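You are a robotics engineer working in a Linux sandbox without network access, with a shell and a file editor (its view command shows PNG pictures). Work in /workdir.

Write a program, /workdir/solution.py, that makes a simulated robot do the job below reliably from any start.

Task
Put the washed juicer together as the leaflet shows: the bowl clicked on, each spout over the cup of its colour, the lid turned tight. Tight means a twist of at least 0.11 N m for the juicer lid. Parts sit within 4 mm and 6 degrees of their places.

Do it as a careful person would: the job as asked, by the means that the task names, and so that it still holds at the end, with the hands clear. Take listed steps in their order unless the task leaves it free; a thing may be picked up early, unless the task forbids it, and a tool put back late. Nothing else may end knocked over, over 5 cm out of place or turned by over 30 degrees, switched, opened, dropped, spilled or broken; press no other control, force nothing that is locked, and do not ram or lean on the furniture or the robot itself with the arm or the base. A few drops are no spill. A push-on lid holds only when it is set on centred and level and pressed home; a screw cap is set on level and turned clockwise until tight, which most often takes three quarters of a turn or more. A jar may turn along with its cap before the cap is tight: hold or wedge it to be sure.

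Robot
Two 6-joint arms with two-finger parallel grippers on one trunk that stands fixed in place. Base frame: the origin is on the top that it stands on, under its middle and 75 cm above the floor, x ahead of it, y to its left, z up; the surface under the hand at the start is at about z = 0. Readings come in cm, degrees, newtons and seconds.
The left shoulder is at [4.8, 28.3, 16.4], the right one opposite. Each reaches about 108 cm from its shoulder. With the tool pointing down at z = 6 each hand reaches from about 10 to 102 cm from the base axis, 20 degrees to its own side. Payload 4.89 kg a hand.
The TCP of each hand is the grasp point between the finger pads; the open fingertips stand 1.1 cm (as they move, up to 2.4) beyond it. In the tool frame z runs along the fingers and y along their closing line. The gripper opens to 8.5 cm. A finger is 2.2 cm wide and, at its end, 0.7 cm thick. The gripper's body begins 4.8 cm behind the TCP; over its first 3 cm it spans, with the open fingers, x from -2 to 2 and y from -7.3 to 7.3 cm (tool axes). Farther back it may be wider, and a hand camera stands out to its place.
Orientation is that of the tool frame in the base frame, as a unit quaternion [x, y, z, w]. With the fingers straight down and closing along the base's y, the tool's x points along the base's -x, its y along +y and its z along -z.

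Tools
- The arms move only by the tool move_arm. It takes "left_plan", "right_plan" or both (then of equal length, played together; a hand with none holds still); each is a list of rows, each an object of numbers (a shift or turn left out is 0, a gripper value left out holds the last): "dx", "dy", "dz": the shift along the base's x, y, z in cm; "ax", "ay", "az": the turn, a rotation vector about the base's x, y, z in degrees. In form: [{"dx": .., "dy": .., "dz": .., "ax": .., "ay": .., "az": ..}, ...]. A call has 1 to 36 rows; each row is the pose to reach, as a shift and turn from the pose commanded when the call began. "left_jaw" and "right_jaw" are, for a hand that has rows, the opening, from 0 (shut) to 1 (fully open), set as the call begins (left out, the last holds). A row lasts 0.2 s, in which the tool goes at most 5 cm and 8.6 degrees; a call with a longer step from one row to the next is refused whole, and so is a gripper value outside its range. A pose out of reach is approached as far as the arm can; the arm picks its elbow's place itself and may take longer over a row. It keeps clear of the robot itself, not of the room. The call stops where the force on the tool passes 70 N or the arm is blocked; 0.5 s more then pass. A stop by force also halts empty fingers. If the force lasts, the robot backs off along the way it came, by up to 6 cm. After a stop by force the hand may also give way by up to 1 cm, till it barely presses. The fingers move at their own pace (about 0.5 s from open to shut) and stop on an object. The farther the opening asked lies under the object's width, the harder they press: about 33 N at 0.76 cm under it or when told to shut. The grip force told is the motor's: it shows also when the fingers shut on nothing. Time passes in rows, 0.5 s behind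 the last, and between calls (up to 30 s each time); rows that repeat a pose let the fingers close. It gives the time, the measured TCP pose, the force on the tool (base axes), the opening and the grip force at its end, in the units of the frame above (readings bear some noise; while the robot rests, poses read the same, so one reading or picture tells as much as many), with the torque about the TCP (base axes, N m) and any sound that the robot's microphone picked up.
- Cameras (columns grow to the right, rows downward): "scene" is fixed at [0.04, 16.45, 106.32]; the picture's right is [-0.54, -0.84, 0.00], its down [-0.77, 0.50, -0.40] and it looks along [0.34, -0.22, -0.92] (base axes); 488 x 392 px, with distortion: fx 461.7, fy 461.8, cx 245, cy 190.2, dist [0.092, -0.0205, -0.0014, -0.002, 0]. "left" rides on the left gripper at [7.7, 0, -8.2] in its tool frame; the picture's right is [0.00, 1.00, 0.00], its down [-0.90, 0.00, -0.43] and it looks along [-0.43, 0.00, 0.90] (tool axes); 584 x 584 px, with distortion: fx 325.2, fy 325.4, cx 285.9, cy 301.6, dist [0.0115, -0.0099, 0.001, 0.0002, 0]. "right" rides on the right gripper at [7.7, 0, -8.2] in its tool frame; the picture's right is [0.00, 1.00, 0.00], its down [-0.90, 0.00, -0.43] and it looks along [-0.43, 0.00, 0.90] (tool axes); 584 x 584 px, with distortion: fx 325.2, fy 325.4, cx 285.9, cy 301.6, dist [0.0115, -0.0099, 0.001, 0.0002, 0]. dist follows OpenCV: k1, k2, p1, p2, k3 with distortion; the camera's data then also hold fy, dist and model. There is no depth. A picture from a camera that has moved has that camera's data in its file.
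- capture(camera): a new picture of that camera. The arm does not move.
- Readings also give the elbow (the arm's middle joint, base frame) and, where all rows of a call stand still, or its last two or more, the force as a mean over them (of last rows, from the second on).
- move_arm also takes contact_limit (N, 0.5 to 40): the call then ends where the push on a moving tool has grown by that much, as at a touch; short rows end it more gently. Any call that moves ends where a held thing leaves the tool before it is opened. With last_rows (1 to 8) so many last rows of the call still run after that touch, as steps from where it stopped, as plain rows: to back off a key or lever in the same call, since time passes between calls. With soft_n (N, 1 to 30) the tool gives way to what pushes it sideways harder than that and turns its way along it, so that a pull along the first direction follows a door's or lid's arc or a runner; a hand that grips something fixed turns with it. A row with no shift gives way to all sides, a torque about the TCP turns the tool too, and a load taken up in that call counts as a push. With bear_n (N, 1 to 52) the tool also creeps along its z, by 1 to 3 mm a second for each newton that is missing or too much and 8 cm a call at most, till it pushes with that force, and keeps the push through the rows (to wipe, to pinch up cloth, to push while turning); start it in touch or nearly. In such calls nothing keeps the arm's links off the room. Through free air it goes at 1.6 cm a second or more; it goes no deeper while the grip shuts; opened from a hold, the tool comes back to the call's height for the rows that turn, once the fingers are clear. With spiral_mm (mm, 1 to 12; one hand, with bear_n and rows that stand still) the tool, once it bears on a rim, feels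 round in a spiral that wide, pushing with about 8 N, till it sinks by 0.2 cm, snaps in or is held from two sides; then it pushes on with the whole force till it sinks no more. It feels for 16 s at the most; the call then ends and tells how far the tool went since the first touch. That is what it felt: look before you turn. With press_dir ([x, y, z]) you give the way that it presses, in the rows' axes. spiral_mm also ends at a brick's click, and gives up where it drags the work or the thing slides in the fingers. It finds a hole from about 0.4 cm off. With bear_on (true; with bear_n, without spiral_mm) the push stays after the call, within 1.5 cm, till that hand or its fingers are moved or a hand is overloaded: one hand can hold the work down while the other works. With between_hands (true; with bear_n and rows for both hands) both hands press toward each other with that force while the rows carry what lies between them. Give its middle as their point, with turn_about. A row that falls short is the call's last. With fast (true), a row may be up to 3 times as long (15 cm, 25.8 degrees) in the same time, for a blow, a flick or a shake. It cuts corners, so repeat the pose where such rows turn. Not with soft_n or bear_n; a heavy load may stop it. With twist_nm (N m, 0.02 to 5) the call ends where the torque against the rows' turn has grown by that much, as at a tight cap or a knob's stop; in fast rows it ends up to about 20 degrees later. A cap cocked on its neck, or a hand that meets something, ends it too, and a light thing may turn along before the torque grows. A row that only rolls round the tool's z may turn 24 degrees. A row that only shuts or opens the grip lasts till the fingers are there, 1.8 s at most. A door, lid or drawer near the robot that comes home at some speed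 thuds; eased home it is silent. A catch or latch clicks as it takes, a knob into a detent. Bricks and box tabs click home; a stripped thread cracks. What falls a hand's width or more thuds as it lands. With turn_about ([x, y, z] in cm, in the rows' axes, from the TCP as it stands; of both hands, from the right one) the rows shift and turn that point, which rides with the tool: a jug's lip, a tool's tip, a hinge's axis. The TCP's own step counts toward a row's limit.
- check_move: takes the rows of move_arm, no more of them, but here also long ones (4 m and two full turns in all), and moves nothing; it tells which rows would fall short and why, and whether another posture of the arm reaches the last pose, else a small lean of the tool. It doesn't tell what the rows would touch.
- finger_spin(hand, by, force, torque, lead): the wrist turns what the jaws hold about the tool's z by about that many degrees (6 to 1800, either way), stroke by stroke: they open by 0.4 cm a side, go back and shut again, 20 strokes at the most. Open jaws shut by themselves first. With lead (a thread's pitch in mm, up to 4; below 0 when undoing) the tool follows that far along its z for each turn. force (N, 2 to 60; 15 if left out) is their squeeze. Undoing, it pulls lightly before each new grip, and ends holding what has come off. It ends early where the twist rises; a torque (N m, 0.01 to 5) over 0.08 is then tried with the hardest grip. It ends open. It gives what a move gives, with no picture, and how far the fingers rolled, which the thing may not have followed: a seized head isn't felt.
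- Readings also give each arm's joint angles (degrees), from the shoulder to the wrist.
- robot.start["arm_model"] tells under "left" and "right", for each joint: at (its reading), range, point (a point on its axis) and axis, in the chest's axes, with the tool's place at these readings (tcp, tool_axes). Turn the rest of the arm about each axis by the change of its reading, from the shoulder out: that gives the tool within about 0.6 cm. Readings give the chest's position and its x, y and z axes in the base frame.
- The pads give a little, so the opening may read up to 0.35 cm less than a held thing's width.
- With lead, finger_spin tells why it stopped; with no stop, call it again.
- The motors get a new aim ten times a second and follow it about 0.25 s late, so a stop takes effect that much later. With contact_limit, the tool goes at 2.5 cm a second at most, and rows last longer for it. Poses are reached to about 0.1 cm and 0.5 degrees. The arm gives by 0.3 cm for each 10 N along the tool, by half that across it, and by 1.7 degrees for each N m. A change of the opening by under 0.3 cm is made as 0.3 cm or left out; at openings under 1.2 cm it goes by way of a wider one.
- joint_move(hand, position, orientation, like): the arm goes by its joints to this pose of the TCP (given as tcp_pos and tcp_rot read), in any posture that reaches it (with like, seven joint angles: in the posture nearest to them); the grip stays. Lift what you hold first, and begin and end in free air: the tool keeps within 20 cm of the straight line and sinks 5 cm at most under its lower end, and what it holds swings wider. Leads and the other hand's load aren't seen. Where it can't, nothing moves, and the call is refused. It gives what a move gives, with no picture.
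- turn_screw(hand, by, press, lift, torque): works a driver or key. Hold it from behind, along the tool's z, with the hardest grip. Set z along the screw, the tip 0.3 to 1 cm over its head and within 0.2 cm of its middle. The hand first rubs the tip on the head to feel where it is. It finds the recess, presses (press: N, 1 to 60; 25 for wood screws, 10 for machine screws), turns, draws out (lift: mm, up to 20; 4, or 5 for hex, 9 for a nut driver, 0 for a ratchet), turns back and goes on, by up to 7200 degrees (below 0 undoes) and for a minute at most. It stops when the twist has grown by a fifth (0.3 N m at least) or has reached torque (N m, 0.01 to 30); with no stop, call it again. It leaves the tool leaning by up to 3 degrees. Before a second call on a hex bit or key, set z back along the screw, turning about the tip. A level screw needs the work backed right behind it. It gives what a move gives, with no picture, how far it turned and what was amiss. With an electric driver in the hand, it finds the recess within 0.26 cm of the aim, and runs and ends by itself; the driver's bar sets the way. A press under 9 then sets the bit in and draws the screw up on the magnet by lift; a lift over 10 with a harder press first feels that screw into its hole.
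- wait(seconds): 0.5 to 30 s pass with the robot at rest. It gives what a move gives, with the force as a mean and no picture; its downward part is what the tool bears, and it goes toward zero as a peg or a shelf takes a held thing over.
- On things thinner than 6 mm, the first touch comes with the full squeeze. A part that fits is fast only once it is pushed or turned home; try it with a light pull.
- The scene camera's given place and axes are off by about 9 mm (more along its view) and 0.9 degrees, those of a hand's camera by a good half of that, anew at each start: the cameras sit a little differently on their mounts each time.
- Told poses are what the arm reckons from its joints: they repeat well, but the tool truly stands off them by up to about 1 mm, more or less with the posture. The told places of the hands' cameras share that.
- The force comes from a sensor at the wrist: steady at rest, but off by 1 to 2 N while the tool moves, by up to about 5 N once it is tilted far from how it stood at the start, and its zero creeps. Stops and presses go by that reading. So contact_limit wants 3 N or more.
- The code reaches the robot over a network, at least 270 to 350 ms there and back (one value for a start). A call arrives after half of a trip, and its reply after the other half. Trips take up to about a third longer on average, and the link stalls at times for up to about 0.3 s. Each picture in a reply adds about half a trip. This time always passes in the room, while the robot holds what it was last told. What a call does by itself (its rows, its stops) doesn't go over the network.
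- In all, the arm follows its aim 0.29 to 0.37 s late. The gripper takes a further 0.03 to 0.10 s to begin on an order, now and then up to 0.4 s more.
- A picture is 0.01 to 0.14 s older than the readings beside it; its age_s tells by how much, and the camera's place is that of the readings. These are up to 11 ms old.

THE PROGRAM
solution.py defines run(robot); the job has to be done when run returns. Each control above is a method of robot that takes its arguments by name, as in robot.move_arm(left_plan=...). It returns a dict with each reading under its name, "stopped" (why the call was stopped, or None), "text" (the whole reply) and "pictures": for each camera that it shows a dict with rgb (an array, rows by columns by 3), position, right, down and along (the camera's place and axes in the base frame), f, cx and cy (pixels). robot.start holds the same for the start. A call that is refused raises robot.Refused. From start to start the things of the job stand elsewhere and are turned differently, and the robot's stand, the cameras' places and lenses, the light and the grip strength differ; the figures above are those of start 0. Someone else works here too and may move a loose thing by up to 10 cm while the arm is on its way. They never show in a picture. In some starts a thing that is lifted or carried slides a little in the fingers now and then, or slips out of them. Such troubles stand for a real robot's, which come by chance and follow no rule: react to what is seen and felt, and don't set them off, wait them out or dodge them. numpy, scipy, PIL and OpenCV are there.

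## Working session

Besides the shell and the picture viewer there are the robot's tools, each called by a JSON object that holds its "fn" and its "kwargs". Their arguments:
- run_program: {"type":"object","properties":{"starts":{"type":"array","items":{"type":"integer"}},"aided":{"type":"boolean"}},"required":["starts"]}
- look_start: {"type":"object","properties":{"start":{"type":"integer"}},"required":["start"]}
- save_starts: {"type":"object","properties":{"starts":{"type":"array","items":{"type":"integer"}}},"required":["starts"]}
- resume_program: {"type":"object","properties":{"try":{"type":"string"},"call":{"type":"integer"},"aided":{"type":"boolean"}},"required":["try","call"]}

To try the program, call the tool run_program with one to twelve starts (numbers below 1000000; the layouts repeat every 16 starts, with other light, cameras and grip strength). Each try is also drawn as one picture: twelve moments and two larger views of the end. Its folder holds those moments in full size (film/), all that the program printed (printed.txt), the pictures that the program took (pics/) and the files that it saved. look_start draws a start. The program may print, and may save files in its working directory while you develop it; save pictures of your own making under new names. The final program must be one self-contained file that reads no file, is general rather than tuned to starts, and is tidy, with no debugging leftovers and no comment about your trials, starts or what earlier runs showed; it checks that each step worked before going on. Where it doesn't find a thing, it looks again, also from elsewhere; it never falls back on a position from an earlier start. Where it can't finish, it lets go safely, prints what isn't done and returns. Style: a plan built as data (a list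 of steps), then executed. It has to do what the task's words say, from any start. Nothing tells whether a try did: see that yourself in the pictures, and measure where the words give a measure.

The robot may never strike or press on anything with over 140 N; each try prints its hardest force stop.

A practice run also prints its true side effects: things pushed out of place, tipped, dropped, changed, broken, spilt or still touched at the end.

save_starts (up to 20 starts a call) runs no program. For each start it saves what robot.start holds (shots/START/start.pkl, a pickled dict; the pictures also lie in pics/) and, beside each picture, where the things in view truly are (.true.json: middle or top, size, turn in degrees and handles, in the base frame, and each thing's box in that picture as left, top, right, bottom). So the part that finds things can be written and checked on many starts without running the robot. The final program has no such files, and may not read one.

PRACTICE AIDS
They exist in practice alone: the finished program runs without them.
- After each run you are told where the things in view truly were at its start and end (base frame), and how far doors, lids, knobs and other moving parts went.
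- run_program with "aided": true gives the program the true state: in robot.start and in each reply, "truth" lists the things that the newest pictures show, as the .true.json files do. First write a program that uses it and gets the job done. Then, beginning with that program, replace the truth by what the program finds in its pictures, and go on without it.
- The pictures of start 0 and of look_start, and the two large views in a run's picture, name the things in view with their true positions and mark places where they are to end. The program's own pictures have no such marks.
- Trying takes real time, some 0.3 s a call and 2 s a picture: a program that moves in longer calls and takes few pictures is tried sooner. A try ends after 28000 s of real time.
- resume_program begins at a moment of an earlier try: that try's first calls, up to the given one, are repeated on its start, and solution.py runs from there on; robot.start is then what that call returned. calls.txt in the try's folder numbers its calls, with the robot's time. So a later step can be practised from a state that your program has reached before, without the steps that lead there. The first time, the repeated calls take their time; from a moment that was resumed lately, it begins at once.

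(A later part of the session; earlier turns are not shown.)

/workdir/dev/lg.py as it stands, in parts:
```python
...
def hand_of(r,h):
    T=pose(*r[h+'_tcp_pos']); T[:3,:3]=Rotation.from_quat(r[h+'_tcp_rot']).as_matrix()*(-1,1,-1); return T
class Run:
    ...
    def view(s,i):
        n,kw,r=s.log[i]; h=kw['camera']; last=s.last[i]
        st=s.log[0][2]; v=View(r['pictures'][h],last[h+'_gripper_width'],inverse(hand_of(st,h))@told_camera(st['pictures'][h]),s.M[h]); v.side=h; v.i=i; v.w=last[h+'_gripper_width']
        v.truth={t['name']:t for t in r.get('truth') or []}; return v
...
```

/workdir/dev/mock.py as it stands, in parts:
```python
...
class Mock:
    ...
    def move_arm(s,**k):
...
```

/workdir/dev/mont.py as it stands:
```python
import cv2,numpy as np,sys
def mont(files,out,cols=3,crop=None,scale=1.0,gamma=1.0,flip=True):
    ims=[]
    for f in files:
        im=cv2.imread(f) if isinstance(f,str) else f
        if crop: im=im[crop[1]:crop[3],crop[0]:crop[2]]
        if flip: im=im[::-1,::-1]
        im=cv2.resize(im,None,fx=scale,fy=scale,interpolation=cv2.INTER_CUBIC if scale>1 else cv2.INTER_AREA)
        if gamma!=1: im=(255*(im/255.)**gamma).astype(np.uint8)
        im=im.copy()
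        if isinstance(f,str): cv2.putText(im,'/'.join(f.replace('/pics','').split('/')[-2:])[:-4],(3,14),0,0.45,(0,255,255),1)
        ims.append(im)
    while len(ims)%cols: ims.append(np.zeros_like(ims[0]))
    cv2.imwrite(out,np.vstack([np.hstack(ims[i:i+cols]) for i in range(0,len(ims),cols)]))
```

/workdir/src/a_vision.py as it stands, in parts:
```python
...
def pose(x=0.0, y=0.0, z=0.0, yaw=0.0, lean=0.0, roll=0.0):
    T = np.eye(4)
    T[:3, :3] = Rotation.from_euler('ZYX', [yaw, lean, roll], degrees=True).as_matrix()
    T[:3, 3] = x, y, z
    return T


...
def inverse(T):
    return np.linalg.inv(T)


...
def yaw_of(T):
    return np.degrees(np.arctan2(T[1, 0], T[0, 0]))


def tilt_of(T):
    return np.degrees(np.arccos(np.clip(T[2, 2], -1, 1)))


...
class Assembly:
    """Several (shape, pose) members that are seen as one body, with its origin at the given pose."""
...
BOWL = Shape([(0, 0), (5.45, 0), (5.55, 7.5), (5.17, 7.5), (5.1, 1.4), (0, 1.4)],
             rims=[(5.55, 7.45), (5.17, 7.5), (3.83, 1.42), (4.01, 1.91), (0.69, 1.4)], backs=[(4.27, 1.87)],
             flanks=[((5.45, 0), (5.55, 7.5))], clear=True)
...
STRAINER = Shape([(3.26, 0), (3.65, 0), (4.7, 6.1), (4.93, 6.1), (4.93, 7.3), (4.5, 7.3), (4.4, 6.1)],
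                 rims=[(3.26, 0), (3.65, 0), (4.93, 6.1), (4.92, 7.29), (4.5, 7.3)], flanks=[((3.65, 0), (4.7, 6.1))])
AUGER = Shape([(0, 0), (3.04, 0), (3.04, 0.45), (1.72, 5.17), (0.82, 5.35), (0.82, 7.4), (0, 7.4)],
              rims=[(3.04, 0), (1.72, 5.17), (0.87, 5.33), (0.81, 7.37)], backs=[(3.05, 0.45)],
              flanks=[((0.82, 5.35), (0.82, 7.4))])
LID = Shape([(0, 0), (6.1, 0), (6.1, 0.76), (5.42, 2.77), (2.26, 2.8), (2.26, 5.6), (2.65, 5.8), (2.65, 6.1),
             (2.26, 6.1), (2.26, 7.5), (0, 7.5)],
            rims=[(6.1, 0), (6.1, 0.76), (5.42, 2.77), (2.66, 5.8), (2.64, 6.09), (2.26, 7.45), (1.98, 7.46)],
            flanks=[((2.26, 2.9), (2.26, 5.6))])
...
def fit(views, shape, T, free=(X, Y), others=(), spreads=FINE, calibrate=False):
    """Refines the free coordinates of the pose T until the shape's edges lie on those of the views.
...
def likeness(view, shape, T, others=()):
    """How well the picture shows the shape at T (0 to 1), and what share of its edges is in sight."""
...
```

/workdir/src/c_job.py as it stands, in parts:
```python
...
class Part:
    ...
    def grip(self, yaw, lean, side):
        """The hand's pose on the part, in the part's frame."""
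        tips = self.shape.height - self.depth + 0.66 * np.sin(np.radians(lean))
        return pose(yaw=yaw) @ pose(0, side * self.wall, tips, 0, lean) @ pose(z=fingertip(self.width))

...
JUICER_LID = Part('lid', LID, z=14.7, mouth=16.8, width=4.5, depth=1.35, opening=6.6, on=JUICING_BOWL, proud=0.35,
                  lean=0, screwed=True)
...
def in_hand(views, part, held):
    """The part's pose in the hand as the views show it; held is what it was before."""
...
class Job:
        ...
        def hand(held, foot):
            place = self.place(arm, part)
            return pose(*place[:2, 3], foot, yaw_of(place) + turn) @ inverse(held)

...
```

```bash
cd /workdir; for s in 32 37; do echo == $s; f=runs/019_start$s/trace.txt; grep -n heard $f | cut -c1-200;  n=$(grep -n 'lowered lid' $f | head -1 | cut -d: -f1); sed -n "$((n-4)),$((n+24))p" $f | grep -v '# turn' | cut -c1-200; done; for s in 33 34 35 36 39 40 41 42 43 44; do grep '# turn' runs/019_start$s/trace.txt | tr -d '[]' | awk '{f=sqrt($3*$3+$4*$4); printf "%.0f ", f} END{print " | " $8}'; done
```

```text
== 32
171:127 t=261.7 l p=[33.49, -4.02, 11.81] yaw=8.0 F=[-3.9, 1.1, 21.3] T=[0.1, 0.28, 0.02] w=2.18 {'bear_n': 22} heard: snap
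266:193 t=391.4 r p=[33.33, -3.87, 23.39] yaw=99.4 F=[0.1, -1.3, -1.9] T=[-0.03, -0.15, 0.01] w=4.49 {'contact_limit': 4} heard: pop | stopped in row 9 (right hand): the force on the tool changed by a
   # reconsider 0.78 0.78 [-0.  0.  0.  0.  0.  0.]
191 t=385.5 r p=[33.27, -3.9, 26.3] yaw=99.4 F=[-0.3, -0.2, -0.7] T=[0.03, -0.04, 0.03] w=4.49 {} 
192 t=388.7 r p=[33.29, -3.87, 24.1] yaw=99.9 F=[-0.6, -0.2, -0.6] T=[0.01, -0.09, 0.01] w=4.49 {'contact_limit': 4} 
193 t=391.4 r p=[33.33, -3.87, 23.39] yaw=99.4 F=[0.1, -1.3, -1.9] T=[-0.03, -0.15, 0.01] w=4.49 {'contact_limit': 4} heard: pop | stopped in row 9 (right hand): the force on the tool changed by as mu
   # lowered lid True -0.02 [0.03 0.03] 4.49
194 t=393.2 r p=[33.34, -3.85, 23.38] yaw=99.5 F=[0.5, -2.2, 5.0] T=[0.0, -0.03, 0.02] w=4.49 {'bear_n': 6} 
195 t=395.0 r p=[33.35, -3.85, 23.35] yaw=79.5 F=[-0.1, -2.5, 4.7] T=[0.06, 0.09, 0.02] w=4.49 {'bear_n': 6, 'twist_nm': 0.06} 
196 t=396.9 r p=[33.37, -3.91, 23.31] yaw=59.7 F=[-1.6, -1.2, 4.5] T=[-0.05, -0.04, 0.03] w=4.49 {'bear_n': 6, 'twist_nm': 0.06} 
197 t=398.6 r p=[33.36, -3.9, 23.28] yaw=39.5 F=[-1.5, -1.1, 4.9] T=[-0.03, -0.03, 0.03] w=4.49 {'bear_n': 6, 'twist_nm': 0.06} 
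198 t=400.5 r p=[33.38, -3.85, 23.24] yaw=19.6 F=[0.0, 1.2, 3.6] T=[0.21, -0.09, 0.03] w=4.49 {'bear_n': 6, 'twist_nm': 0.06} 
199 t=402.3 r p=[33.37, -3.83, 23.21] yaw=-0.2 F=[-0.6, 0.9, 4.0] T=[0.25, -0.19, 0.04] w=4.49 {'bear_n': 6, 'twist_nm': 0.06} 
200 t=404.1 r p=[33.35, -3.85, 23.17] yaw=-20.6 F=[-0.5, 1.3, 4.6] T=[0.03, -0.04, 0.03] w=4.49 {'bear_n': 6, 'twist_nm': 0.06} 
201 t=405.9 r p=[33.36, -3.82, 23.13] yaw=-40.5 F=[0.2, 1.5, 4.0] T=[0.17, -0.1, 0.03] w=4.49 {'bear_n': 6, 'twist_nm': 0.06} 
202 t=408.0 r p=[33.39, -3.84, 23.11] yaw=-60.3 F=[0.0, -0.2, 1.0] T=[0.03, -0.06, 0.0] w=4.49 {'bear_n': 6, 'twist_nm': 0.06} stopped in row 4 (right hand): the torque grew by the amount asked; the c
203 t=409.9 r p=[33.39, -3.84, 23.11] yaw=-62.9 F=[-0.3, -0.6, 2.8] T=[0.02, 0.01, 0.13] w=4.49 {'bear_n': 6} 
204 t=411.7 r p=[33.39, -3.84, 23.1] yaw=-65.8 F=[-0.9, -1.0, 3.1] T=[0.06, -0.1, 0.14] w=4.49 {'bear_n': 6} 
205 t=413.5 r p=[33.4, -3.83, 23.1] yaw=-68.6 F=[-0.9, -1.2, 2.8] T=[0.07, -0.09, 0.16] w=4.49 {'bear_n': 6} 
== 37
171:127 t=264.2 l p=[27.73, 8.74, 11.85] yaw=-49.3 F=[-4.8, 4.7, 22.1] T=[0.1, 0.22, 0.01] w=2.24 {'bear_n': 22} heard: snap
265:192 t=395.6 r p=[27.52, 8.84, 23.41] yaw=101.2 F=[0.5, 0.0, -2.4] T=[0.0, -0.1, -0.04] w=4.49 {'contact_limit': 4} heard: pop | stopped in row 8 (right hand): the force on the tool changed by as m
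   # reconsider 0.7 0.7 [ 0.    0.    0.    0.   -0.02  0.  ]
190 t=389.8 r p=[27.47, 8.86, 26.35] yaw=101.7 F=[0.0, 1.0, -1.1] T=[-0.14, -0.02, 0.01] w=4.49 {} 
191 t=393.1 r p=[27.5, 8.87, 24.12] yaw=101.2 F=[0.4, 0.8, -1.0] T=[-0.13, 0.04, 0.0] w=4.49 {'contact_limit': 4} 
192 t=395.6 r p=[27.52, 8.84, 23.41] yaw=101.2 F=[0.5, 0.0, -2.4] T=[0.0, -0.1, -0.04] w=4.49 {'contact_limit': 4} heard: pop | stopped in row 8 (right hand): the force on the tool changed by as much 
   # lowered lid True 0.02 [ 0.04 -0.01] 4.49
193 t=397.5 r p=[27.54, 8.84, 23.4] yaw=101.2 F=[1.5, -0.8, 5.1] T=[-0.06, 0.0, 0.0] w=4.49 {'bear_n': 6} 
194 t=399.4 r p=[27.57, 8.82, 23.38] yaw=81.4 F=[-0.9, -0.5, 3.5] T=[-0.15, -0.03, 0.02] w=4.49 {'bear_n': 6, 'twist_nm': 0.06} 
195 t=401.2 r p=[27.53, 8.85, 23.35] yaw=61.7 F=[0.0, -0.4, 5.9] T=[-0.14, -0.11, 0.02] w=4.49 {'bear_n': 6, 'twist_nm': 0.06} 
196 t=403.0 r p=[27.62, 8.84, 23.34] yaw=41.5 F=[0.0, 0.1, 3.6] T=[-0.33, -0.25, 0.01] w=4.49 {'bear_n': 6, 'twist_nm': 0.06} 
197 t=404.9 r p=[27.63, 8.81, 23.28] yaw=21.6 F=[0.1, 1.5, 3.3] T=[-0.27, -0.15, 0.03] w=4.49 {'bear_n': 6, 'twist_nm': 0.06} 
198 t=406.7 r p=[27.61, 8.78, 23.26] yaw=1.6 F=[-0.3, 0.3, 4.7] T=[-0.39, 0.01, 0.0] w=4.49 {'bear_n': 6, 'twist_nm': 0.06} 
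199 t=408.6 r p=[27.58, 8.76, 23.29] yaw=-18.3 F=[-0.3, 0.6, 6.7] T=[-0.43, 0.1, 0.01] w=4.49 {'bear_n': 6, 'twist_nm': 0.06} 
200 t=410.4 r p=[27.59, 8.77, 23.26] yaw=-38.4 F=[0.0, 1.1, 4.1] T=[-0.41, 0.12, 0.02] w=4.49 {'bear_n': 6, 'twist_nm': 0.06} 
201 t=412.3 r p=[27.56, 8.73, 23.25] yaw=-58.2 F=[-0.5, 0.7, 4.9] T=[-0.28, 0.22, 0.05] w=4.49 {'bear_n': 6, 'twist_nm': 0.06} 
202 t=413.8 r p=[27.56, 8.78, 23.25] yaw=-65.9 F=[-0.6, 2.5, 1.2] T=[-0.19, 0.05, -0.09] w=4.49 {'bear_n': 6, 'twist_nm': 0.06} stopped in row 3 (right hand): the torque grew by the amount asked; the 
203 t=415.6 r p=[27.58, 8.84, 23.25] yaw=-68.4 F=[0.2, 2.5, 3.4] T=[-0.16, 0.25, 0.13] w=4.49 {'bear_n': 6} 
204 t=417.6 r p=[27.58, 8.84, 23.24] yaw=-71.0 F=[1.1, 2.7, 4.8] T=[-0.03, 0.17, 0.14] w=4.49 {'bear_n': 6} 
4 4 1 0 3 2 2 3 1 0 1 0 1 0 1 4  | 0.46
4 2 2 2 3 2 2 5 0 1 1 1 1 1 1 1 2  | 0.51
4 1 2 1 1 1 1 5 1 1 1 0 1 1 1 4  | 0.46
5 2 2 2 4 1 2 4 0 1 2 1 1 2 3 2  | 0.57
4 1 1 1 1 1 2 3 2 2 3 2 3 2 3 2 1 1 1 1 2 2 2 2 2 1 2 3 2 3 2 2 2 3 2 2 3 2 2 2 2 2 2 1 3 1 3 1 1 4 1 0 3 1 2 2  | 0.62
1 1 1 0 1 1 1 1 1 1 1 1 1 0 0 0 2  | 0.51
4 1 2 2 2 1 1 1 0 1 1 2 1 3 1 1 3  | 0.5
1 0 1 1 1 2 2 4 1 1 1 1 1 1 3 1  | 0.42
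2 2 2 3 1 2 3 2 2 2 2 2 3 2 2 4  | 0.34
5 3 1 1 0 1 3 1 0 1 1 1 1 1 0 3 1  | 0.41
```

```bash
cd /workdir/dev; cat > t30.py <<'E'
from lg import *
for d in sorted(sum([glob.glob('/workdir/runs/'+a) for a in sys.argv[1:]],[])):
    r=Run(d)
    i=[i for i,L in r.notes.items() if any(l.startswith('lowered lid') for l in L)]
    if not i: continue
    i=i[0]
    def tr(k,n):
        t=[t for t in r.log[k][2].get('truth') or [] if t['name']==n]; return (np.array(t[0]['centre']),t[0]['tilt']) if t else (np.full(3,np.nan),0)
    F=lambda k:np.array(r.log[k][2]['right_force']); Tq=lambda k:np.array(r.log[k][2]['right_torque'])
    H=hand_of(r.log[i-1][2],'right'); b=tr(i-1,'juicing bowl')[0]
    print(d[-11:],'yaw %.0f tilt %.1f'%(yaw_of(H),tilt_of(H)),'lid-bowl',(tr(i-1,'juicer lid')[0]-b)[:2],tr(i-1,'juicer lid')[1],'tcp-bowl',(H[:3,3]-b)[:2],'after',(tr(i,'juicer lid')[0]-b)[:2],(tr(i,'juicing bowl')[0]-b)[:2],'F',F(i)-F(i-2),'T',(Tq(i)-Tq(i-2))[:2],r.log[i][2].get('heard',''))
E
python3 t30.py '019_*' '018_*' '012_*'
```

```text
012_start16 yaw -6 tilt 0.6 lid-bowl [ 0.  -0.1] 0 tcp-bowl [ 0.1  -0.14] after [-0.1  0. ] [0. 0.] F [1.8 1.5 0.7] T [-0.13 -0.05] 
012_start17 yaw 4 tilt 0.1 lid-bowl [0.1 0.1] 0 tcp-bowl [0.02 0.13] after [0. 0.] [0. 0.] F [-0.3  0.   2.1] T [-0.01 -0.11] 
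012_start18 yaw -4 tilt 0.2 lid-bowl [0.  0.1] 0 tcp-bowl [-0.12  0.13] after [-0.1  0. ] [0. 0.] F [-1.  -1.1  1. ] T [-0.05 -0.02] 
012_start20 yaw 4 tilt 0.4 lid-bowl [0.1 0.1] 1 tcp-bowl [0.18 0.22] after [0.  0.1] [0. 0.] F [ 0.6 -0.5  1.4] T [0.01 0.15] 
012_start21 yaw -4 tilt 0.2 lid-bowl [0. 0.] 0 tcp-bowl [ 0.03 -0.02] after [0. 0.] [0. 0.] F [0.4 0.4 1.4] T [-0.01  0.05] 
012_start23 yaw 6 tilt 0.3 lid-bowl [-0.1  0.1] 0 tcp-bowl [-0.02  0.15] after [0. 0.] [0. 0.] F [ 1.5 -0.5 -2.1] T [0.08 0.17] 
012_start25 yaw -0 tilt 0.5 lid-bowl [0. 0.] 0 tcp-bowl [-0.04 -0.02] after [0. 0.] [0. 0.] F [0.1 0.3 1.3] T [-0.02  0.09] 
012_start26 yaw 5 tilt 0.3 lid-bowl [0.1 0. ] 0 tcp-bowl [0.11 0.02] after [0. 0.] [0. 0.] F [-0.3  0.2  1.2] T [ 0.07 -0.06] 
012_start27 yaw -5 tilt 0.4 lid-bowl [0. 0.] 0 tcp-bowl [0.09 0.01] after [0. 0.] [0. 0.] F [ 1.2 -0.2 -1.9] T [-0.01  0.13] 
012_start29 yaw -3 tilt 0.3 lid-bowl [-0.2  0.1] 0 tcp-bowl [-0.14  0.1 ] after [-0.1  0. ] [0. 0.] F [ 1.4 -1.5  0.1] T [ 0.02 -0.08] 
012_start30 yaw 2 tilt 0.6 lid-bowl [-0.1  0. ] 0 tcp-bowl [-0.05  0.05] after [0. 0.] [0. 0.] F [1.6 1.4 1.6] T [0.1 0. ] 
018_start20 yaw 94 tilt 0.1 lid-bowl [0. 0.] 0 tcp-bowl [-0.01  0.15] after [-0.1  0. ] [0. 0.] F [-0.4  0.1  2. ] T [0.   0.03] 
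018_start23 yaw 96 tilt 0.2 lid-bowl [0.  0.1] 0 tcp-bowl [0.04 0.11] after [0. 0.] [0. 0.] F [-2.2 -2.  -0.5] T [-0.06  0.  ] 
018_start38 yaw 102 tilt 0.4 lid-bowl [0.1 0.1] 0 tcp-bowl [0.13 0.03] after [0.1 0. ] [0. 0.] F [-2.2 -1.9  0.8] T [-0.17 -0.12] 
019_start32 yaw 100 tilt 0.5 lid-bowl [-0.2  0.1] 0 tcp-bowl [-0.21  0.03] after [-0.1  0. ] [-0.1  0. ] F [ 0.4 -1.1 -1.2] T [-0.06 -0.11] pop
019_start33 yaw 93 tilt 0.4 lid-bowl [0.  0.2] 0 tcp-bowl [0.01 0.12] after [0. 0.] [0. 0.] F [ 2.8 -3.6 -1.1] T [-0.02  0.  ] 
019_start34 yaw 100 tilt 0.2 lid-bowl [ 0.  -0.1] 0 tcp-bowl [-0.04  0.01] after [-0.1  0. ] [0. 0.] F [-3.1  4.2 -1.6] T [-0.04 -0.08] 
019_start35 yaw 105 tilt 0.7 lid-bowl [0.1 0.2] 1 tcp-bowl [ 0.11 -0.01] after [0.1 0. ] [0. 0.] F [-0.3 -2.1  1.2] T [-0.03 -0.01] 
019_start36 yaw 94 tilt 0.5 lid-bowl [0.  0.1] 0 tcp-bowl [0.   0.16] after [-0.1  0. ] [0. 0.] F [-0.8 -0.7  0.8] T [0.03 0.04] 
019_start37 yaw 101 tilt 0.3 lid-bowl [-0.2  0.1] 0 tcp-bowl [-0.2  -0.03] after [-0.1  0. ] [-0.1  0. ] F [ 0.5 -1.  -1.3] T [ 0.14 -0.08] pop
019_start39 yaw 96 tilt 0.6 lid-bowl [-0.1  0.3] 0 tcp-bowl [-0.04  0.13] after [0.  0.2] [0. 0.] F [0.4 0.5 0.4] T [ 0.   -0.04] 
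019_start40 yaw 101 tilt 0.6 lid-bowl [0.  0.1] 1 tcp-bowl [-0.04  0.07] after [0.1 0. ] [0. 0.] F [ 3.3 -0.4  0.2] T [0.02 0.1 ] 
019_start41 yaw 105 tilt 0.4 lid-bowl [-0.1  0. ] 0 tcp-bowl [0.04 0.01] after [-0.1  0. ] [-0.1  0. ] F [-0.4 -0.7  0.8] T [ 0.06 -0.04] 
019_start42 yaw 95 tilt 0.3 lid-bowl [0.  0.1] 0 tcp-bowl [-0.02  0.05] after [0. 0.] [0. 0.] F [ 0.  -0.2  1.3] T [-0.03 -0.04] 
019_start43 yaw 99 tilt 0.2 lid-bowl [0. 0.] 0 tcp-bowl [-0.03  0.06] after [0. 0.] [0. 0.] F [ 0.4 -1.7 -0.9] T [-0.01 -0.05] 
019_start44 yaw 100 tilt 0.1 lid-bowl [0. 0.] 0 tcp-bowl [ 0.04 -0.05] after [0. 0.] [0. 0.] F [-0.3  0.3  1.2] T [0.02 0.  ] 
```

```bash
cd /workdir/dev; cat > t31.py <<'E'
from lg import *
for d in sorted(sum([glob.glob('/workdir/runs/'+a) for a in sys.argv[1:]],[])):
    r=Run(d)
    i=[i for i,L in r.notes.items() if any(l.startswith('lowered lid') for l in L)]
    if not i: continue
    i=i[0]; tb=np.array([t for t in r.log[0][2]['truth'] if t['name']=='juicer base'][0]['centre'][:2])
    allN=[l for L in r.notes.values() for l in L]
    cb=[l for l in allN if l.startswith('check bowl')][-1]; cb=np.array(list(map(float,cb.split('[')[1].strip(']').split())))
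    off=r.base['right'][:2,:2]@cb[:2]
    m=re.match(r'lowered lid \S+ \S+ \[(.*?)\]',[l for l in r.notes[i] if l.startswith('lowered')][0]); dev=np.array(list(map(float,m[1].split())))
    tgt=np.array(r.log[i][2]['right_tcp_pos'][:2])-dev
    H=hand_of(r.log[i-1][2],'right'); Hh=hand_of(r.log[i-2][2],'right')
    caps=[c for c in r.caps if c<i][-2:]
    v=r.view(caps[1])
    # the bowl and what is in it, as the hover view shows it
    B=r.base['right']; mem=[(BOWL,B@pose(z=8)),(STRAINER,B@pose(z=9.4)),(AUGER,B@pose(z=9.4))]; A=Assembly(mem,B)
    out=[]
    for c in caps:
        v=r.view(c); held=in_hand([v],JUICER_LID,inverse(JUICER_LID.grip(0,0,0)))
        T,f=fit([v],A,B,(X,Y),[(LID,v.hand@held)]); out.append(((T[:2,3]-tb).round(2),round(f,2),round(likeness(v,A,T,[(LID,v.hand@held)])[1],2)))
    print(d[-11:],'L',r.base['left'][:2,3]-tb,'R',r.base['right'][:2,3]-tb,'off',off,'held',tgt-r.base['right'][:2,3]-off,'track',H[:2,3]-tgt,'| seen',*out[0],*out[1])
E
python3 t31.py '019_*' '018_*'
```

```text
018_start20 L [0.06 0.19] R [0.08 0.21] off [ 0.02 -0.01] held [-0.01 -0.01] track [ 0.   -0.04] | seen [0.07 0.22] 0.63 0.68 [0.08 0.21] 0.0 0.0
018_start23 L [0.01 0.1 ] R [0.01 0.09] off [0.01 0.03] held [-0.   -0.05] track [0.02 0.04] | seen [-0.01  0.09] 0.68 0.71 [0.01 0.09] 0.0 0.0
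018_start38 L [-0.11 -0.01] R [-0.03 -0.06] off [0.05 0.05] held [-0.01  0.03] track [0.02 0.01] | seen [0.05 0.02] 0.51 0.7 [-0.03 -0.06] 0.0 0.0
019_start32 L [-0.06 -0.05] R [-0.11  0.  ] off [ 0.01 -0.01] held [-0.    0.01] track [-0.01  0.03] | seen [-0.11  0.01] 0.83 0.7 [-0.11  0.  ] 0.0 0.0
019_start33 L [-0.09  0.  ] R [-0.08  0.04] off [0.02 0.01] held [-0.01  0.11] track [ 0.08 -0.04] | seen [-0.05  0.01] 0.78 0.71 [-0.08  0.04] 0.0 0.0
019_start34 L [0.14 0.1 ] R [ 0.13 -0.03] off [-0.01 -0.01] held [0.01 0.01] track [-0.07  0.04] | seen [0.13 0.06] 0.76 0.66 [ 0.13 -0.03] 0.0 0.0
019_start35 L [-0.22  0.09] R [-0.07  0.02] off [0.01 0.01] held [ 0.01 -0.04] track [0.06 0.  ] | seen [-0.03  0.02] 0.58 0.72 [-0.07  0.02] 0.0 0.0
019_start36 L [-0.01  0.05] R [0.13 0.07] off [-0.02  0.  ] held [-0.01  0.11] track [ 0.   -0.02] | seen [0.14 0.07] 0.62 0.68 [0.13 0.07] 0.0 0.0
019_start37 L [-0.01 -0.14] R [-0.19 -0.06] off [-0.02 -0.02] held [-0.01  0.03] track [0.02 0.02] | seen [-0.08 -0.14] 0.69 0.71 [-0.19 -0.06] 0.0 0.0
019_start39 L [-0.09  0.22] R [-0.07  0.16] off [0.02 0.02] held [ 0.01 -0.08] track [0.   0.03] | seen [-0.05  0.12] 0.73 0.74 [-0.07  0.16] 0.0 0.0
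019_start40 L [-0.18  0.05] R [-0.14  0.07] off [ 0.02 -0.01] held [ 0.   -0.01] track [-0.02  0.02] | seen [-0.14  0.04] 0.66 0.7 [-0.14  0.07] 0.0 0.0
019_start41 L [-0.13  0.05] R [0.02 0.01] off [ 0.01 -0.02] held [ 0.   -0.01] track [0.01 0.03] | seen [0. 0.] 0.63 0.72 [0.02 0.01] 0.0 0.0
019_start42 L [-0.06  0.09] R [-0.04  0.07] off [-0.01  0.01] held [-0. -0.] track [ 0.03 -0.03] | seen [-0.06  0.07] 0.74 0.71 [-0.04  0.07] 0.0 0.0
019_start43 L [-0.01  0.05] R [0.   0.01] off [0.02 0.02] held [-0.01  0.03] track [-0.04  0.  ] | seen [-0.04 -0.01] 0.7 0.64 [0.   0.01] 0.0 0.0
019_start44 L [ 0.09 -0.04] R [ 0.01 -0.03] off [ 0.02 -0.05] held [ 0.   -0.02] track [0.01 0.05] | seen [-0.04 -0.08] 0.74 0.69 [ 0.01 -0.03] 0.0 0.0
```

```bash
cd /workdir; cat > solution.py <<'E'
import numpy as np
def run(robot):
    def do(n=2, az=0, dz=0, dx=0, dy=0, **kw):
        return robot.move_arm(right_plan=[{'az': az*(i+1), 'dz': dz*(i+1), 'dx': dx*(i+1), 'dy': dy*(i+1)} for i in range(n)], **kw)
    def show(r):
        t = {t['name']: t for t in r.get('truth') or []}
        print(r['right_tcp_pos'], r['right_force'], r['right_torque'][:2], r.get('heard'), t['juicer lid']['centre'], t['juicer lid']['foot_top_z'][0], t['juicing bowl']['centre'][:2])
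    for k in range(22):
        r = do(dz=-0.025); show(r)
        if 'heard' in r or r['right_force'][2] > 8: break
    do(right_jaw=.78)
E
```

```text
(no output)
```

{"fn": "resume_program", "kwargs": {"try": "019_start32", "call": 192, "aided": true}}

```text
start 32: the program ran to its end; ended at 417 s after 19 calls; force stops 0; side effects: none; picture: runs/020_start32/film.png
truly, at the start (base frame, cm): juicer base middle [33.4, -3.9, 5.5], turned 9.0 degrees; juice cup middle [26.4, -24.6, 3.4], turned 61.0 degrees; pulp cup middle [45.8, -39.1, 3.4], turned -90.0 degrees; juice sieve middle [36.6, -37.6, 1.4], turned -90.0 degrees; hopper middle [30.3, 32.1, 2.1], turned -15.0 degrees; strainer basket middle [24.3, -38.7, 4.1], turned 40.0 degrees; auger middle [32.4, 20.7, 4.1], turned -93.0 degrees; pusher middle [23.4, 22.5, 4.4], turned -93.0 degrees; juicing bowl middle [43.7, 27.6, 4.2], turned -93.0 degrees; juicer lid middle [43.1, -24.8, 4.2], turned -90.0 degrees; square bowl middle [54.1, 52.7, 17.1], turned -78.0 degrees; wire rack middle [59.2, 59.9, 8.6], turned -90.0 degrees; square bowl middle [63.1, 65.4, 17.1], turned -81.0 degrees; square bowl middle [53.6, 65.7, 17.2], turned -96.0 degrees; juicer leaflet middle [61.8, -29.7, 13.3], turned -90.0 degrees; square bowl middle [62.8, 35.2, 2.2], turned -113.0 degrees
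truly, at the end (base frame, cm): juicer base middle [33.4, -3.9, 5.5], turned 10.0 degrees; juice cup middle [43.1, -2.3, 3.7], turned 55.0 degrees; pulp cup middle [23.8, -5.5, 3.7], turned -95.0 degrees; juice sieve middle [43.1, -2.3, 6.8], turned -95.0 degrees; hopper middle [30.3, 32.1, 2.1], turned -15.0 degrees; strainer basket middle [33.3, -3.9, 13.1], turned 79.0 degrees; pusher middle [23.4, 22.5, 4.4], turned -93.0 degrees; juicing bowl middle [33.4, -3.9, 11.8], turned 9.0 degrees; juicer lid middle [33.4, -3.9, 18.8], turned 11.0 degrees; square bowl middle [54.1, 52.7, 17.1], turned -78.0 degrees; blue tray middle [34.8, -30.6, 0.6], turned -90.0 degrees; square bowl middle [53.6, 65.7, 17.2], turned -96.0 degrees; teal tray middle [35.2, 28.0, 0.6], turned -93.0 degrees; wire rack middle [59.2, 59.9, 8.6], turned -90.0 degrees; juicer leaflet middle [61.8, -29.7, 13.3], turned -90.0 degrees; square bowl middle [63.1, 65.4, 17.1], turned -81.0 degrees
[33.29, -3.88, 24.1] [-1.0, -0.4, -0.6] [0.05, -0.14] None [33.3, -3.8, 19.5] 15.7 [33.5, -3.9]
[33.29, -3.88, 24.06] [-0.8, -0.4, -0.4] [0.04, -0.11] None [33.3, -3.8, 19.5] 15.6 [33.5, -3.9]
[33.31, -3.89, 24.03] [-0.6, -0.4, -0.6] [0.05, -0.08] None [33.3, -3.8, 19.4] 15.6 [33.5, -3.9]
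[33.3, -3.88, 23.97] [-0.8, -0.2, -0.7] [0.02, -0.11] None [33.3, -3.8, 19.4] 15.5 [33.5, -3.9]
[33.3, -3.88, 23.92] [-0.5, -0.1, -0.5] [0.0, -0.07] None [33.3, -3.8, 19.3] 15.5 [33.5, -3.9]
[33.32, -3.89, 23.9] [-0.4, -0.6, -0.6] [0.08, -0.05] None [33.3, -3.8, 19.3] 15.4 [33.5, -3.9]
[33.31, -3.87, 23.82] [-0.6, -0.2, -0.5] [0.03, -0.09] None [33.3, -3.8, 19.2] 15.4 [33.5, -3.9]
[33.31, -3.87, 23.77] [-0.7, -0.3, -0.5] [0.05, -0.09] None [33.3, -3.8, 19.2] 15.3 [33.5, -3.9]
[33.3, -3.87, 23.7] [-0.7, -0.2, -0.5] [0.03, -0.1] None [33.3, -3.8, 19.1] 15.3 [33.5, -3.9]
[33.3, -3.87, 23.66] [-0.6, -0.8, -0.6] [0.1, -0.08] None [33.3, -3.8, 19.0] 15.2 [33.5, -3.9]
[33.29, -3.87, 23.62] [-0.5, -0.5, -0.4] [0.06, -0.07] None [33.3, -3.8, 19.0] 15.2 [33.5, -3.9]
[33.29, -3.87, 23.58] [-0.3, 0.1, -0.5] [0.07, -0.1] None [33.4, -3.9, 18.9] 15.0 [33.5, -3.9]
[33.29, -3.87, 23.53] [-0.6, -0.3, -0.5] [0.05, -0.08] None [33.4, -3.9, 18.9] 14.9 [33.5, -3.9]
[33.34, -3.84, 23.49] [-0.5, -0.6, -0.2] [0.09, -0.06] None [33.4, -3.9, 18.9] 14.9 [33.5, -3.9]
[33.34, -3.84, 23.48] [-0.5, -0.6, 0.7] [0.08, -0.06] None [33.4, -3.9, 18.9] 14.9 [33.5, -3.9]
[33.35, -3.85, 23.47] [-0.9, -1.2, 3.0] [0.16, -0.08] None [33.4, -3.9, 18.8] 14.9 [33.5, -3.9]
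[33.34, -3.84, 23.47] [-0.7, -1.2, 3.2] [0.19, -0.09] None [33.4, -3.9, 18.8] 14.9 [33.5, -3.9]
[33.35, -3.88, 23.38] [-0.1, -1.7, 4.1] [0.07, 0.02] pop [33.4, -3.9, 18.8] 15.0 [33.4, -3.9]
```

```bash
cd /workdir; cat > /tmp/exp.py <<'E'
import numpy as np
def run(robot):
    last = [robot.start]
    def do(n=2, az=0, dz=0, dx=0, dy=0, **kw):
        r = robot.move_arm(right_plan=[{'az': az*(i+1)/n, 'dz': dz*(i+1)/n, 'dx': dx*(i+1)/n, 'dy': dy*(i+1)/n} for i in range(n)], **kw)
        last[0] = r
        return r
    def show(r, s=''):
        t = {t['name']: t for t in r.get('truth') or []}
        print(s, r['right_tcp_pos'], r['right_gripper_width'], r['right_force'], r['right_torque'], r.get('heard') or '', t['juicer lid']['centre'], t['juicer lid']['foot_top_z'][0], t['juicer lid']['tilt'])
    F0 = np.array(robot.start['right_force'])
    def give(k=0.018):
        d = k*(np.array(last[0]['right_force'])-F0); return dict(dx=float(d[0]), dy=float(d[1]))
    show(do(4, dx=DX, dy=DY, dz=-0.3))
    show(do(4, right_jaw=5.35/8.5), 'open')
    do(4, dz=-0.4)
    for j in (5.0, 4.68, 4.36):
        show(do(4, right_jaw=j/8.5), j); do(2, **give())
    show(do(4, right_jaw=0), 'shut')
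    for k in range(4):
        show(do(4, az=-15*(k>0), bear_n=6, **give(0.012)), 'turn')
    do(right_jaw=.78)
E
(echo "DX, DY = 0, 0"; cat /tmp/exp.py) > solution.py
```

```text
(no output)
```

{"fn": "resume_program", "kwargs": {"try": "019_start32", "call": 192, "aided": true}}

```text
start 32: the program ran to its end; ended at 416 s after 15 calls; force stops 0; side effects: none; picture: runs/021_start32/film.png
truly, at the start (base frame, cm): juicer base middle [33.4, -3.9, 5.5], turned 9.0 degrees; juice cup middle [26.4, -24.6, 3.4], turned 61.0 degrees; pulp cup middle [45.8, -39.1, 3.4], turned -90.0 degrees; juice sieve middle [36.6, -37.6, 1.4], turned -90.0 degrees; hopper middle [30.3, 32.1, 2.1], turned -15.0 degrees; strainer basket middle [24.3, -38.7, 4.1], turned 40.0 degrees; auger middle [32.4, 20.7, 4.1], turned -93.0 degrees; pusher middle [23.4, 22.5, 4.4], turned -93.0 degrees; juicing bowl middle [43.7, 27.6, 4.2], turned -93.0 degrees; juicer lid middle [43.1, -24.8, 4.2], turned -90.0 degrees; square bowl middle [54.1, 52.7, 17.1], turned -78.0 degrees; wire rack middle [59.2, 59.9, 8.6], turned -90.0 degrees; square bowl middle [63.1, 65.4, 17.1], turned -81.0 degrees; square bowl middle [53.6, 65.7, 17.2], turned -96.0 degrees; juicer leaflet middle [61.8, -29.7, 13.3], turned -90.0 degrees; square bowl middle [62.8, 35.2, 2.2], turned -113.0 degrees
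truly, at the end (base frame, cm): juicer base middle [33.4, -3.9, 5.5], turned 9.0 degrees; juice cup middle [43.1, -2.3, 3.7], turned 55.0 degrees; pulp cup middle [23.8, -5.5, 3.7], turned -95.0 degrees; juice sieve middle [43.1, -2.3, 6.8], turned -95.0 degrees; hopper middle [30.3, 32.1, 2.1], turned -15.0 degrees; strainer basket middle [33.4, -3.9, 13.1], turned 79.0 degrees; pusher middle [23.4, 22.5, 4.4], turned -93.0 degrees; juicing bowl middle [33.5, -3.9, 11.8], turned 9.0 degrees; juicer lid middle [33.4, -3.9, 18.7], turned -35.0 degrees; square bowl middle [54.1, 52.7, 17.1], turned -78.0 degrees; blue tray middle [34.8, -30.6, 0.6], turned -90.0 degrees; square bowl middle [53.6, 65.7, 17.2], turned -96.0 degrees; teal tray middle [35.2, 28.0, 0.6], turned -93.0 degrees; wire rack middle [59.2, 59.9, 8.6], turned -90.0 degrees; juicer leaflet middle [61.8, -29.7, 13.3], turned -90.0 degrees; square bowl middle [63.1, 65.4, 17.1], turned -81.0 degrees
 [33.3, -3.88, 23.85] 4.49 [-0.5, -0.1, -0.7] [0.01, -0.06, 0.01]  [33.3, -3.8, 19.2] 15.4 0
open [33.29, -3.88, 23.85] 5.38 [-0.3, -0.3, 0.6] [0.04, -0.03, 0.01]  [33.4, -3.9, 18.8] 15.0 0
5.0 [33.29, -3.86, 23.42] 4.99 [-0.8, -0.5, 0.4] [0.06, -0.11, 0.01]  [33.4, -3.9, 18.8] 15.0 0
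4.68 [33.3, -3.86, 23.42] 4.72 [-0.7, -0.4, 0.4] [0.05, -0.14, 0.01]  [33.4, -3.9, 18.8] 15.0 0
4.36 [33.41, -3.83, 23.47] 4.49 [2.2, -1.7, 0.2] [0.1, -0.24, 0.0]  [33.4, -3.9, 18.8] 15.0 0
shut [33.41, -3.84, 23.48] 4.49 [0.7, 2.8, 0.5] [0.06, -0.12, -0.01]  [33.4, -3.9, 18.8] 15.0 0
turn [33.41, -3.84, 23.47] 4.49 [-1.6, -1.1, 5.5] [0.01, -0.09, 0.0]  [33.4, -3.9, 18.8] 15.0 0
turn [33.43, -3.83, 23.45] 4.49 [-1.7, -1.9, 7.1] [0.07, -0.06, 0.04]  [33.4, -3.9, 18.7] 15.0 0
turn [33.43, -3.84, 23.42] 4.49 [0.0, 1.9, 7.2] [-0.02, 0.01, 0.05]  [33.4, -3.9, 18.7] 15.0 0
turn [33.44, -3.85, 23.4] 4.49 [-1.5, -1.8, 7.8] [0.04, 0.02, 0.04]  [33.4, -3.9, 18.7] 14.9 0
```

```bash
cd /workdir; (echo "DX, DY = -0.15, 0.15"; cat /tmp/exp.py) > solution.py
```

```text
(no output)
```

{"fn": "resume_program", "kwargs": {"try": "019_start32", "call": 192, "aided": true}}

```text
start 32: the program ran to its end; ended at 416 s after 15 calls; force stops 0; side effects: none; picture: runs/022_start32/film.png
truly, at the start (base frame, cm): juicer base middle [33.4, -3.9, 5.5], turned 9.0 degrees; juice cup middle [26.4, -24.6, 3.4], turned 61.0 degrees; pulp cup middle [45.8, -39.1, 3.4], turned -90.0 degrees; juice sieve middle [36.6, -37.6, 1.4], turned -90.0 degrees; hopper middle [30.3, 32.1, 2.1], turned -15.0 degrees; strainer basket middle [24.3, -38.7, 4.1], turned 40.0 degrees; auger middle [32.4, 20.7, 4.1], turned -93.0 degrees; pusher middle [23.4, 22.5, 4.4], turned -93.0 degrees; juicing bowl middle [43.7, 27.6, 4.2], turned -93.0 degrees; juicer lid middle [43.1, -24.8, 4.2], turned -90.0 degrees; square bowl middle [54.1, 52.7, 17.1], turned -78.0 degrees; wire rack middle [59.2, 59.9, 8.6], turned -90.0 degrees; square bowl middle [63.1, 65.4, 17.1],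 turned -81.0 degrees; square bowl middle [53.6, 65.7, 17.2], turned -96.0 degrees; juicer leaflet middle [61.8, -29.7, 13.3], turned -90.0 degrees; square bowl middle [62.8, 35.2, 2.2], turned -113.0 degrees
truly, at the end (base frame, cm): juicer base middle [33.4, -3.9, 5.5], turned 9.0 degrees; juice cup middle [43.1, -2.3, 3.7], turned 55.0 degrees; pulp cup middle [23.8, -5.5, 3.7], turned -95.0 degrees; juice sieve middle [43.1, -2.4, 6.8], turned -96.0 degrees; hopper middle [30.3, 32.1, 2.1], turned -15.0 degrees; strainer basket middle [33.4, -3.9, 13.1], turned 79.0 degrees; pusher middle [23.4, 22.5, 4.4], turned -93.0 degrees; juicing bowl middle [33.5, -3.9, 11.8], turned 9.0 degrees; juicer lid middle [33.4, -3.9, 18.7], turned -35.0 degrees; square bowl middle [54.1, 52.7, 17.1], turned -78.0 degrees; blue tray middle [34.8, -30.6, 0.6], turned -90.0 degrees; square bowl middle [53.6, 65.7, 17.2], turned -96.0 degrees; teal tray middle [35.2, 28.0, 0.6], turned -93.0 degrees; wire rack middle [59.2, 59.9, 8.6], turned -90.0 degrees; juicer leaflet middle [61.8, -29.7, 13.3], turned -90.0 degrees; square bowl middle [63.1, 65.4, 17.1], turned -81.0 degrees
 [33.17, -3.71, 23.83] 4.49 [-0.3, -0.4, -0.7] [0.05, -0.03, 0.02]  [33.2, -3.7, 19.2] 15.4 0
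open [33.18, -3.72, 23.83] 5.38 [-0.1, -0.6, 0.6] [0.08, 0.0, 0.02]  [33.4, -3.9, 18.8] 15.0 0
5.0 [33.17, -3.7, 23.45] 4.99 [-0.8, -0.5, 0.3] [0.07, -0.1, 0.01]  [33.4, -3.9, 18.8] 15.0 0
4.68 [33.25, -3.72, 23.49] 4.76 [1.4, 0.0, 0.3] [0.06, -0.2, 0.02]  [33.4, -3.9, 18.8] 15.0 0
4.36 [33.36, -3.66, 23.52] 4.49 [4.0, 1.5, 1.9] [0.09, -0.11, 0.01]  [33.4, -3.9, 18.8] 15.0 0
shut [33.36, -3.65, 23.52] 4.49 [2.6, -1.7, 2.6] [0.04, -0.06, 0.01]  [33.4, -3.9, 18.8] 15.0 0
turn [33.36, -3.66, 23.52] 4.49 [0.5, 2.7, 4.9] [-0.03, -0.04, 0.01]  [33.4, -3.9, 18.8] 15.0 0
turn [33.44, -3.64, 23.52] 4.49 [2.3, -2.5, 4.5] [0.07, -0.05, 0.04]  [33.4, -3.9, 18.7] 15.0 0
turn [33.5, -3.69, 23.47] 4.49 [4.5, 1.2, 4.2] [-0.02, 0.0, 0.05]  [33.4, -3.9, 18.7] 15.0 0
turn [33.55, -3.71, 23.45] 4.49 [2.7, -2.9, 5.1] [0.06, 0.01, 0.05]  [33.4, -3.9, 18.7] 14.9 0
```

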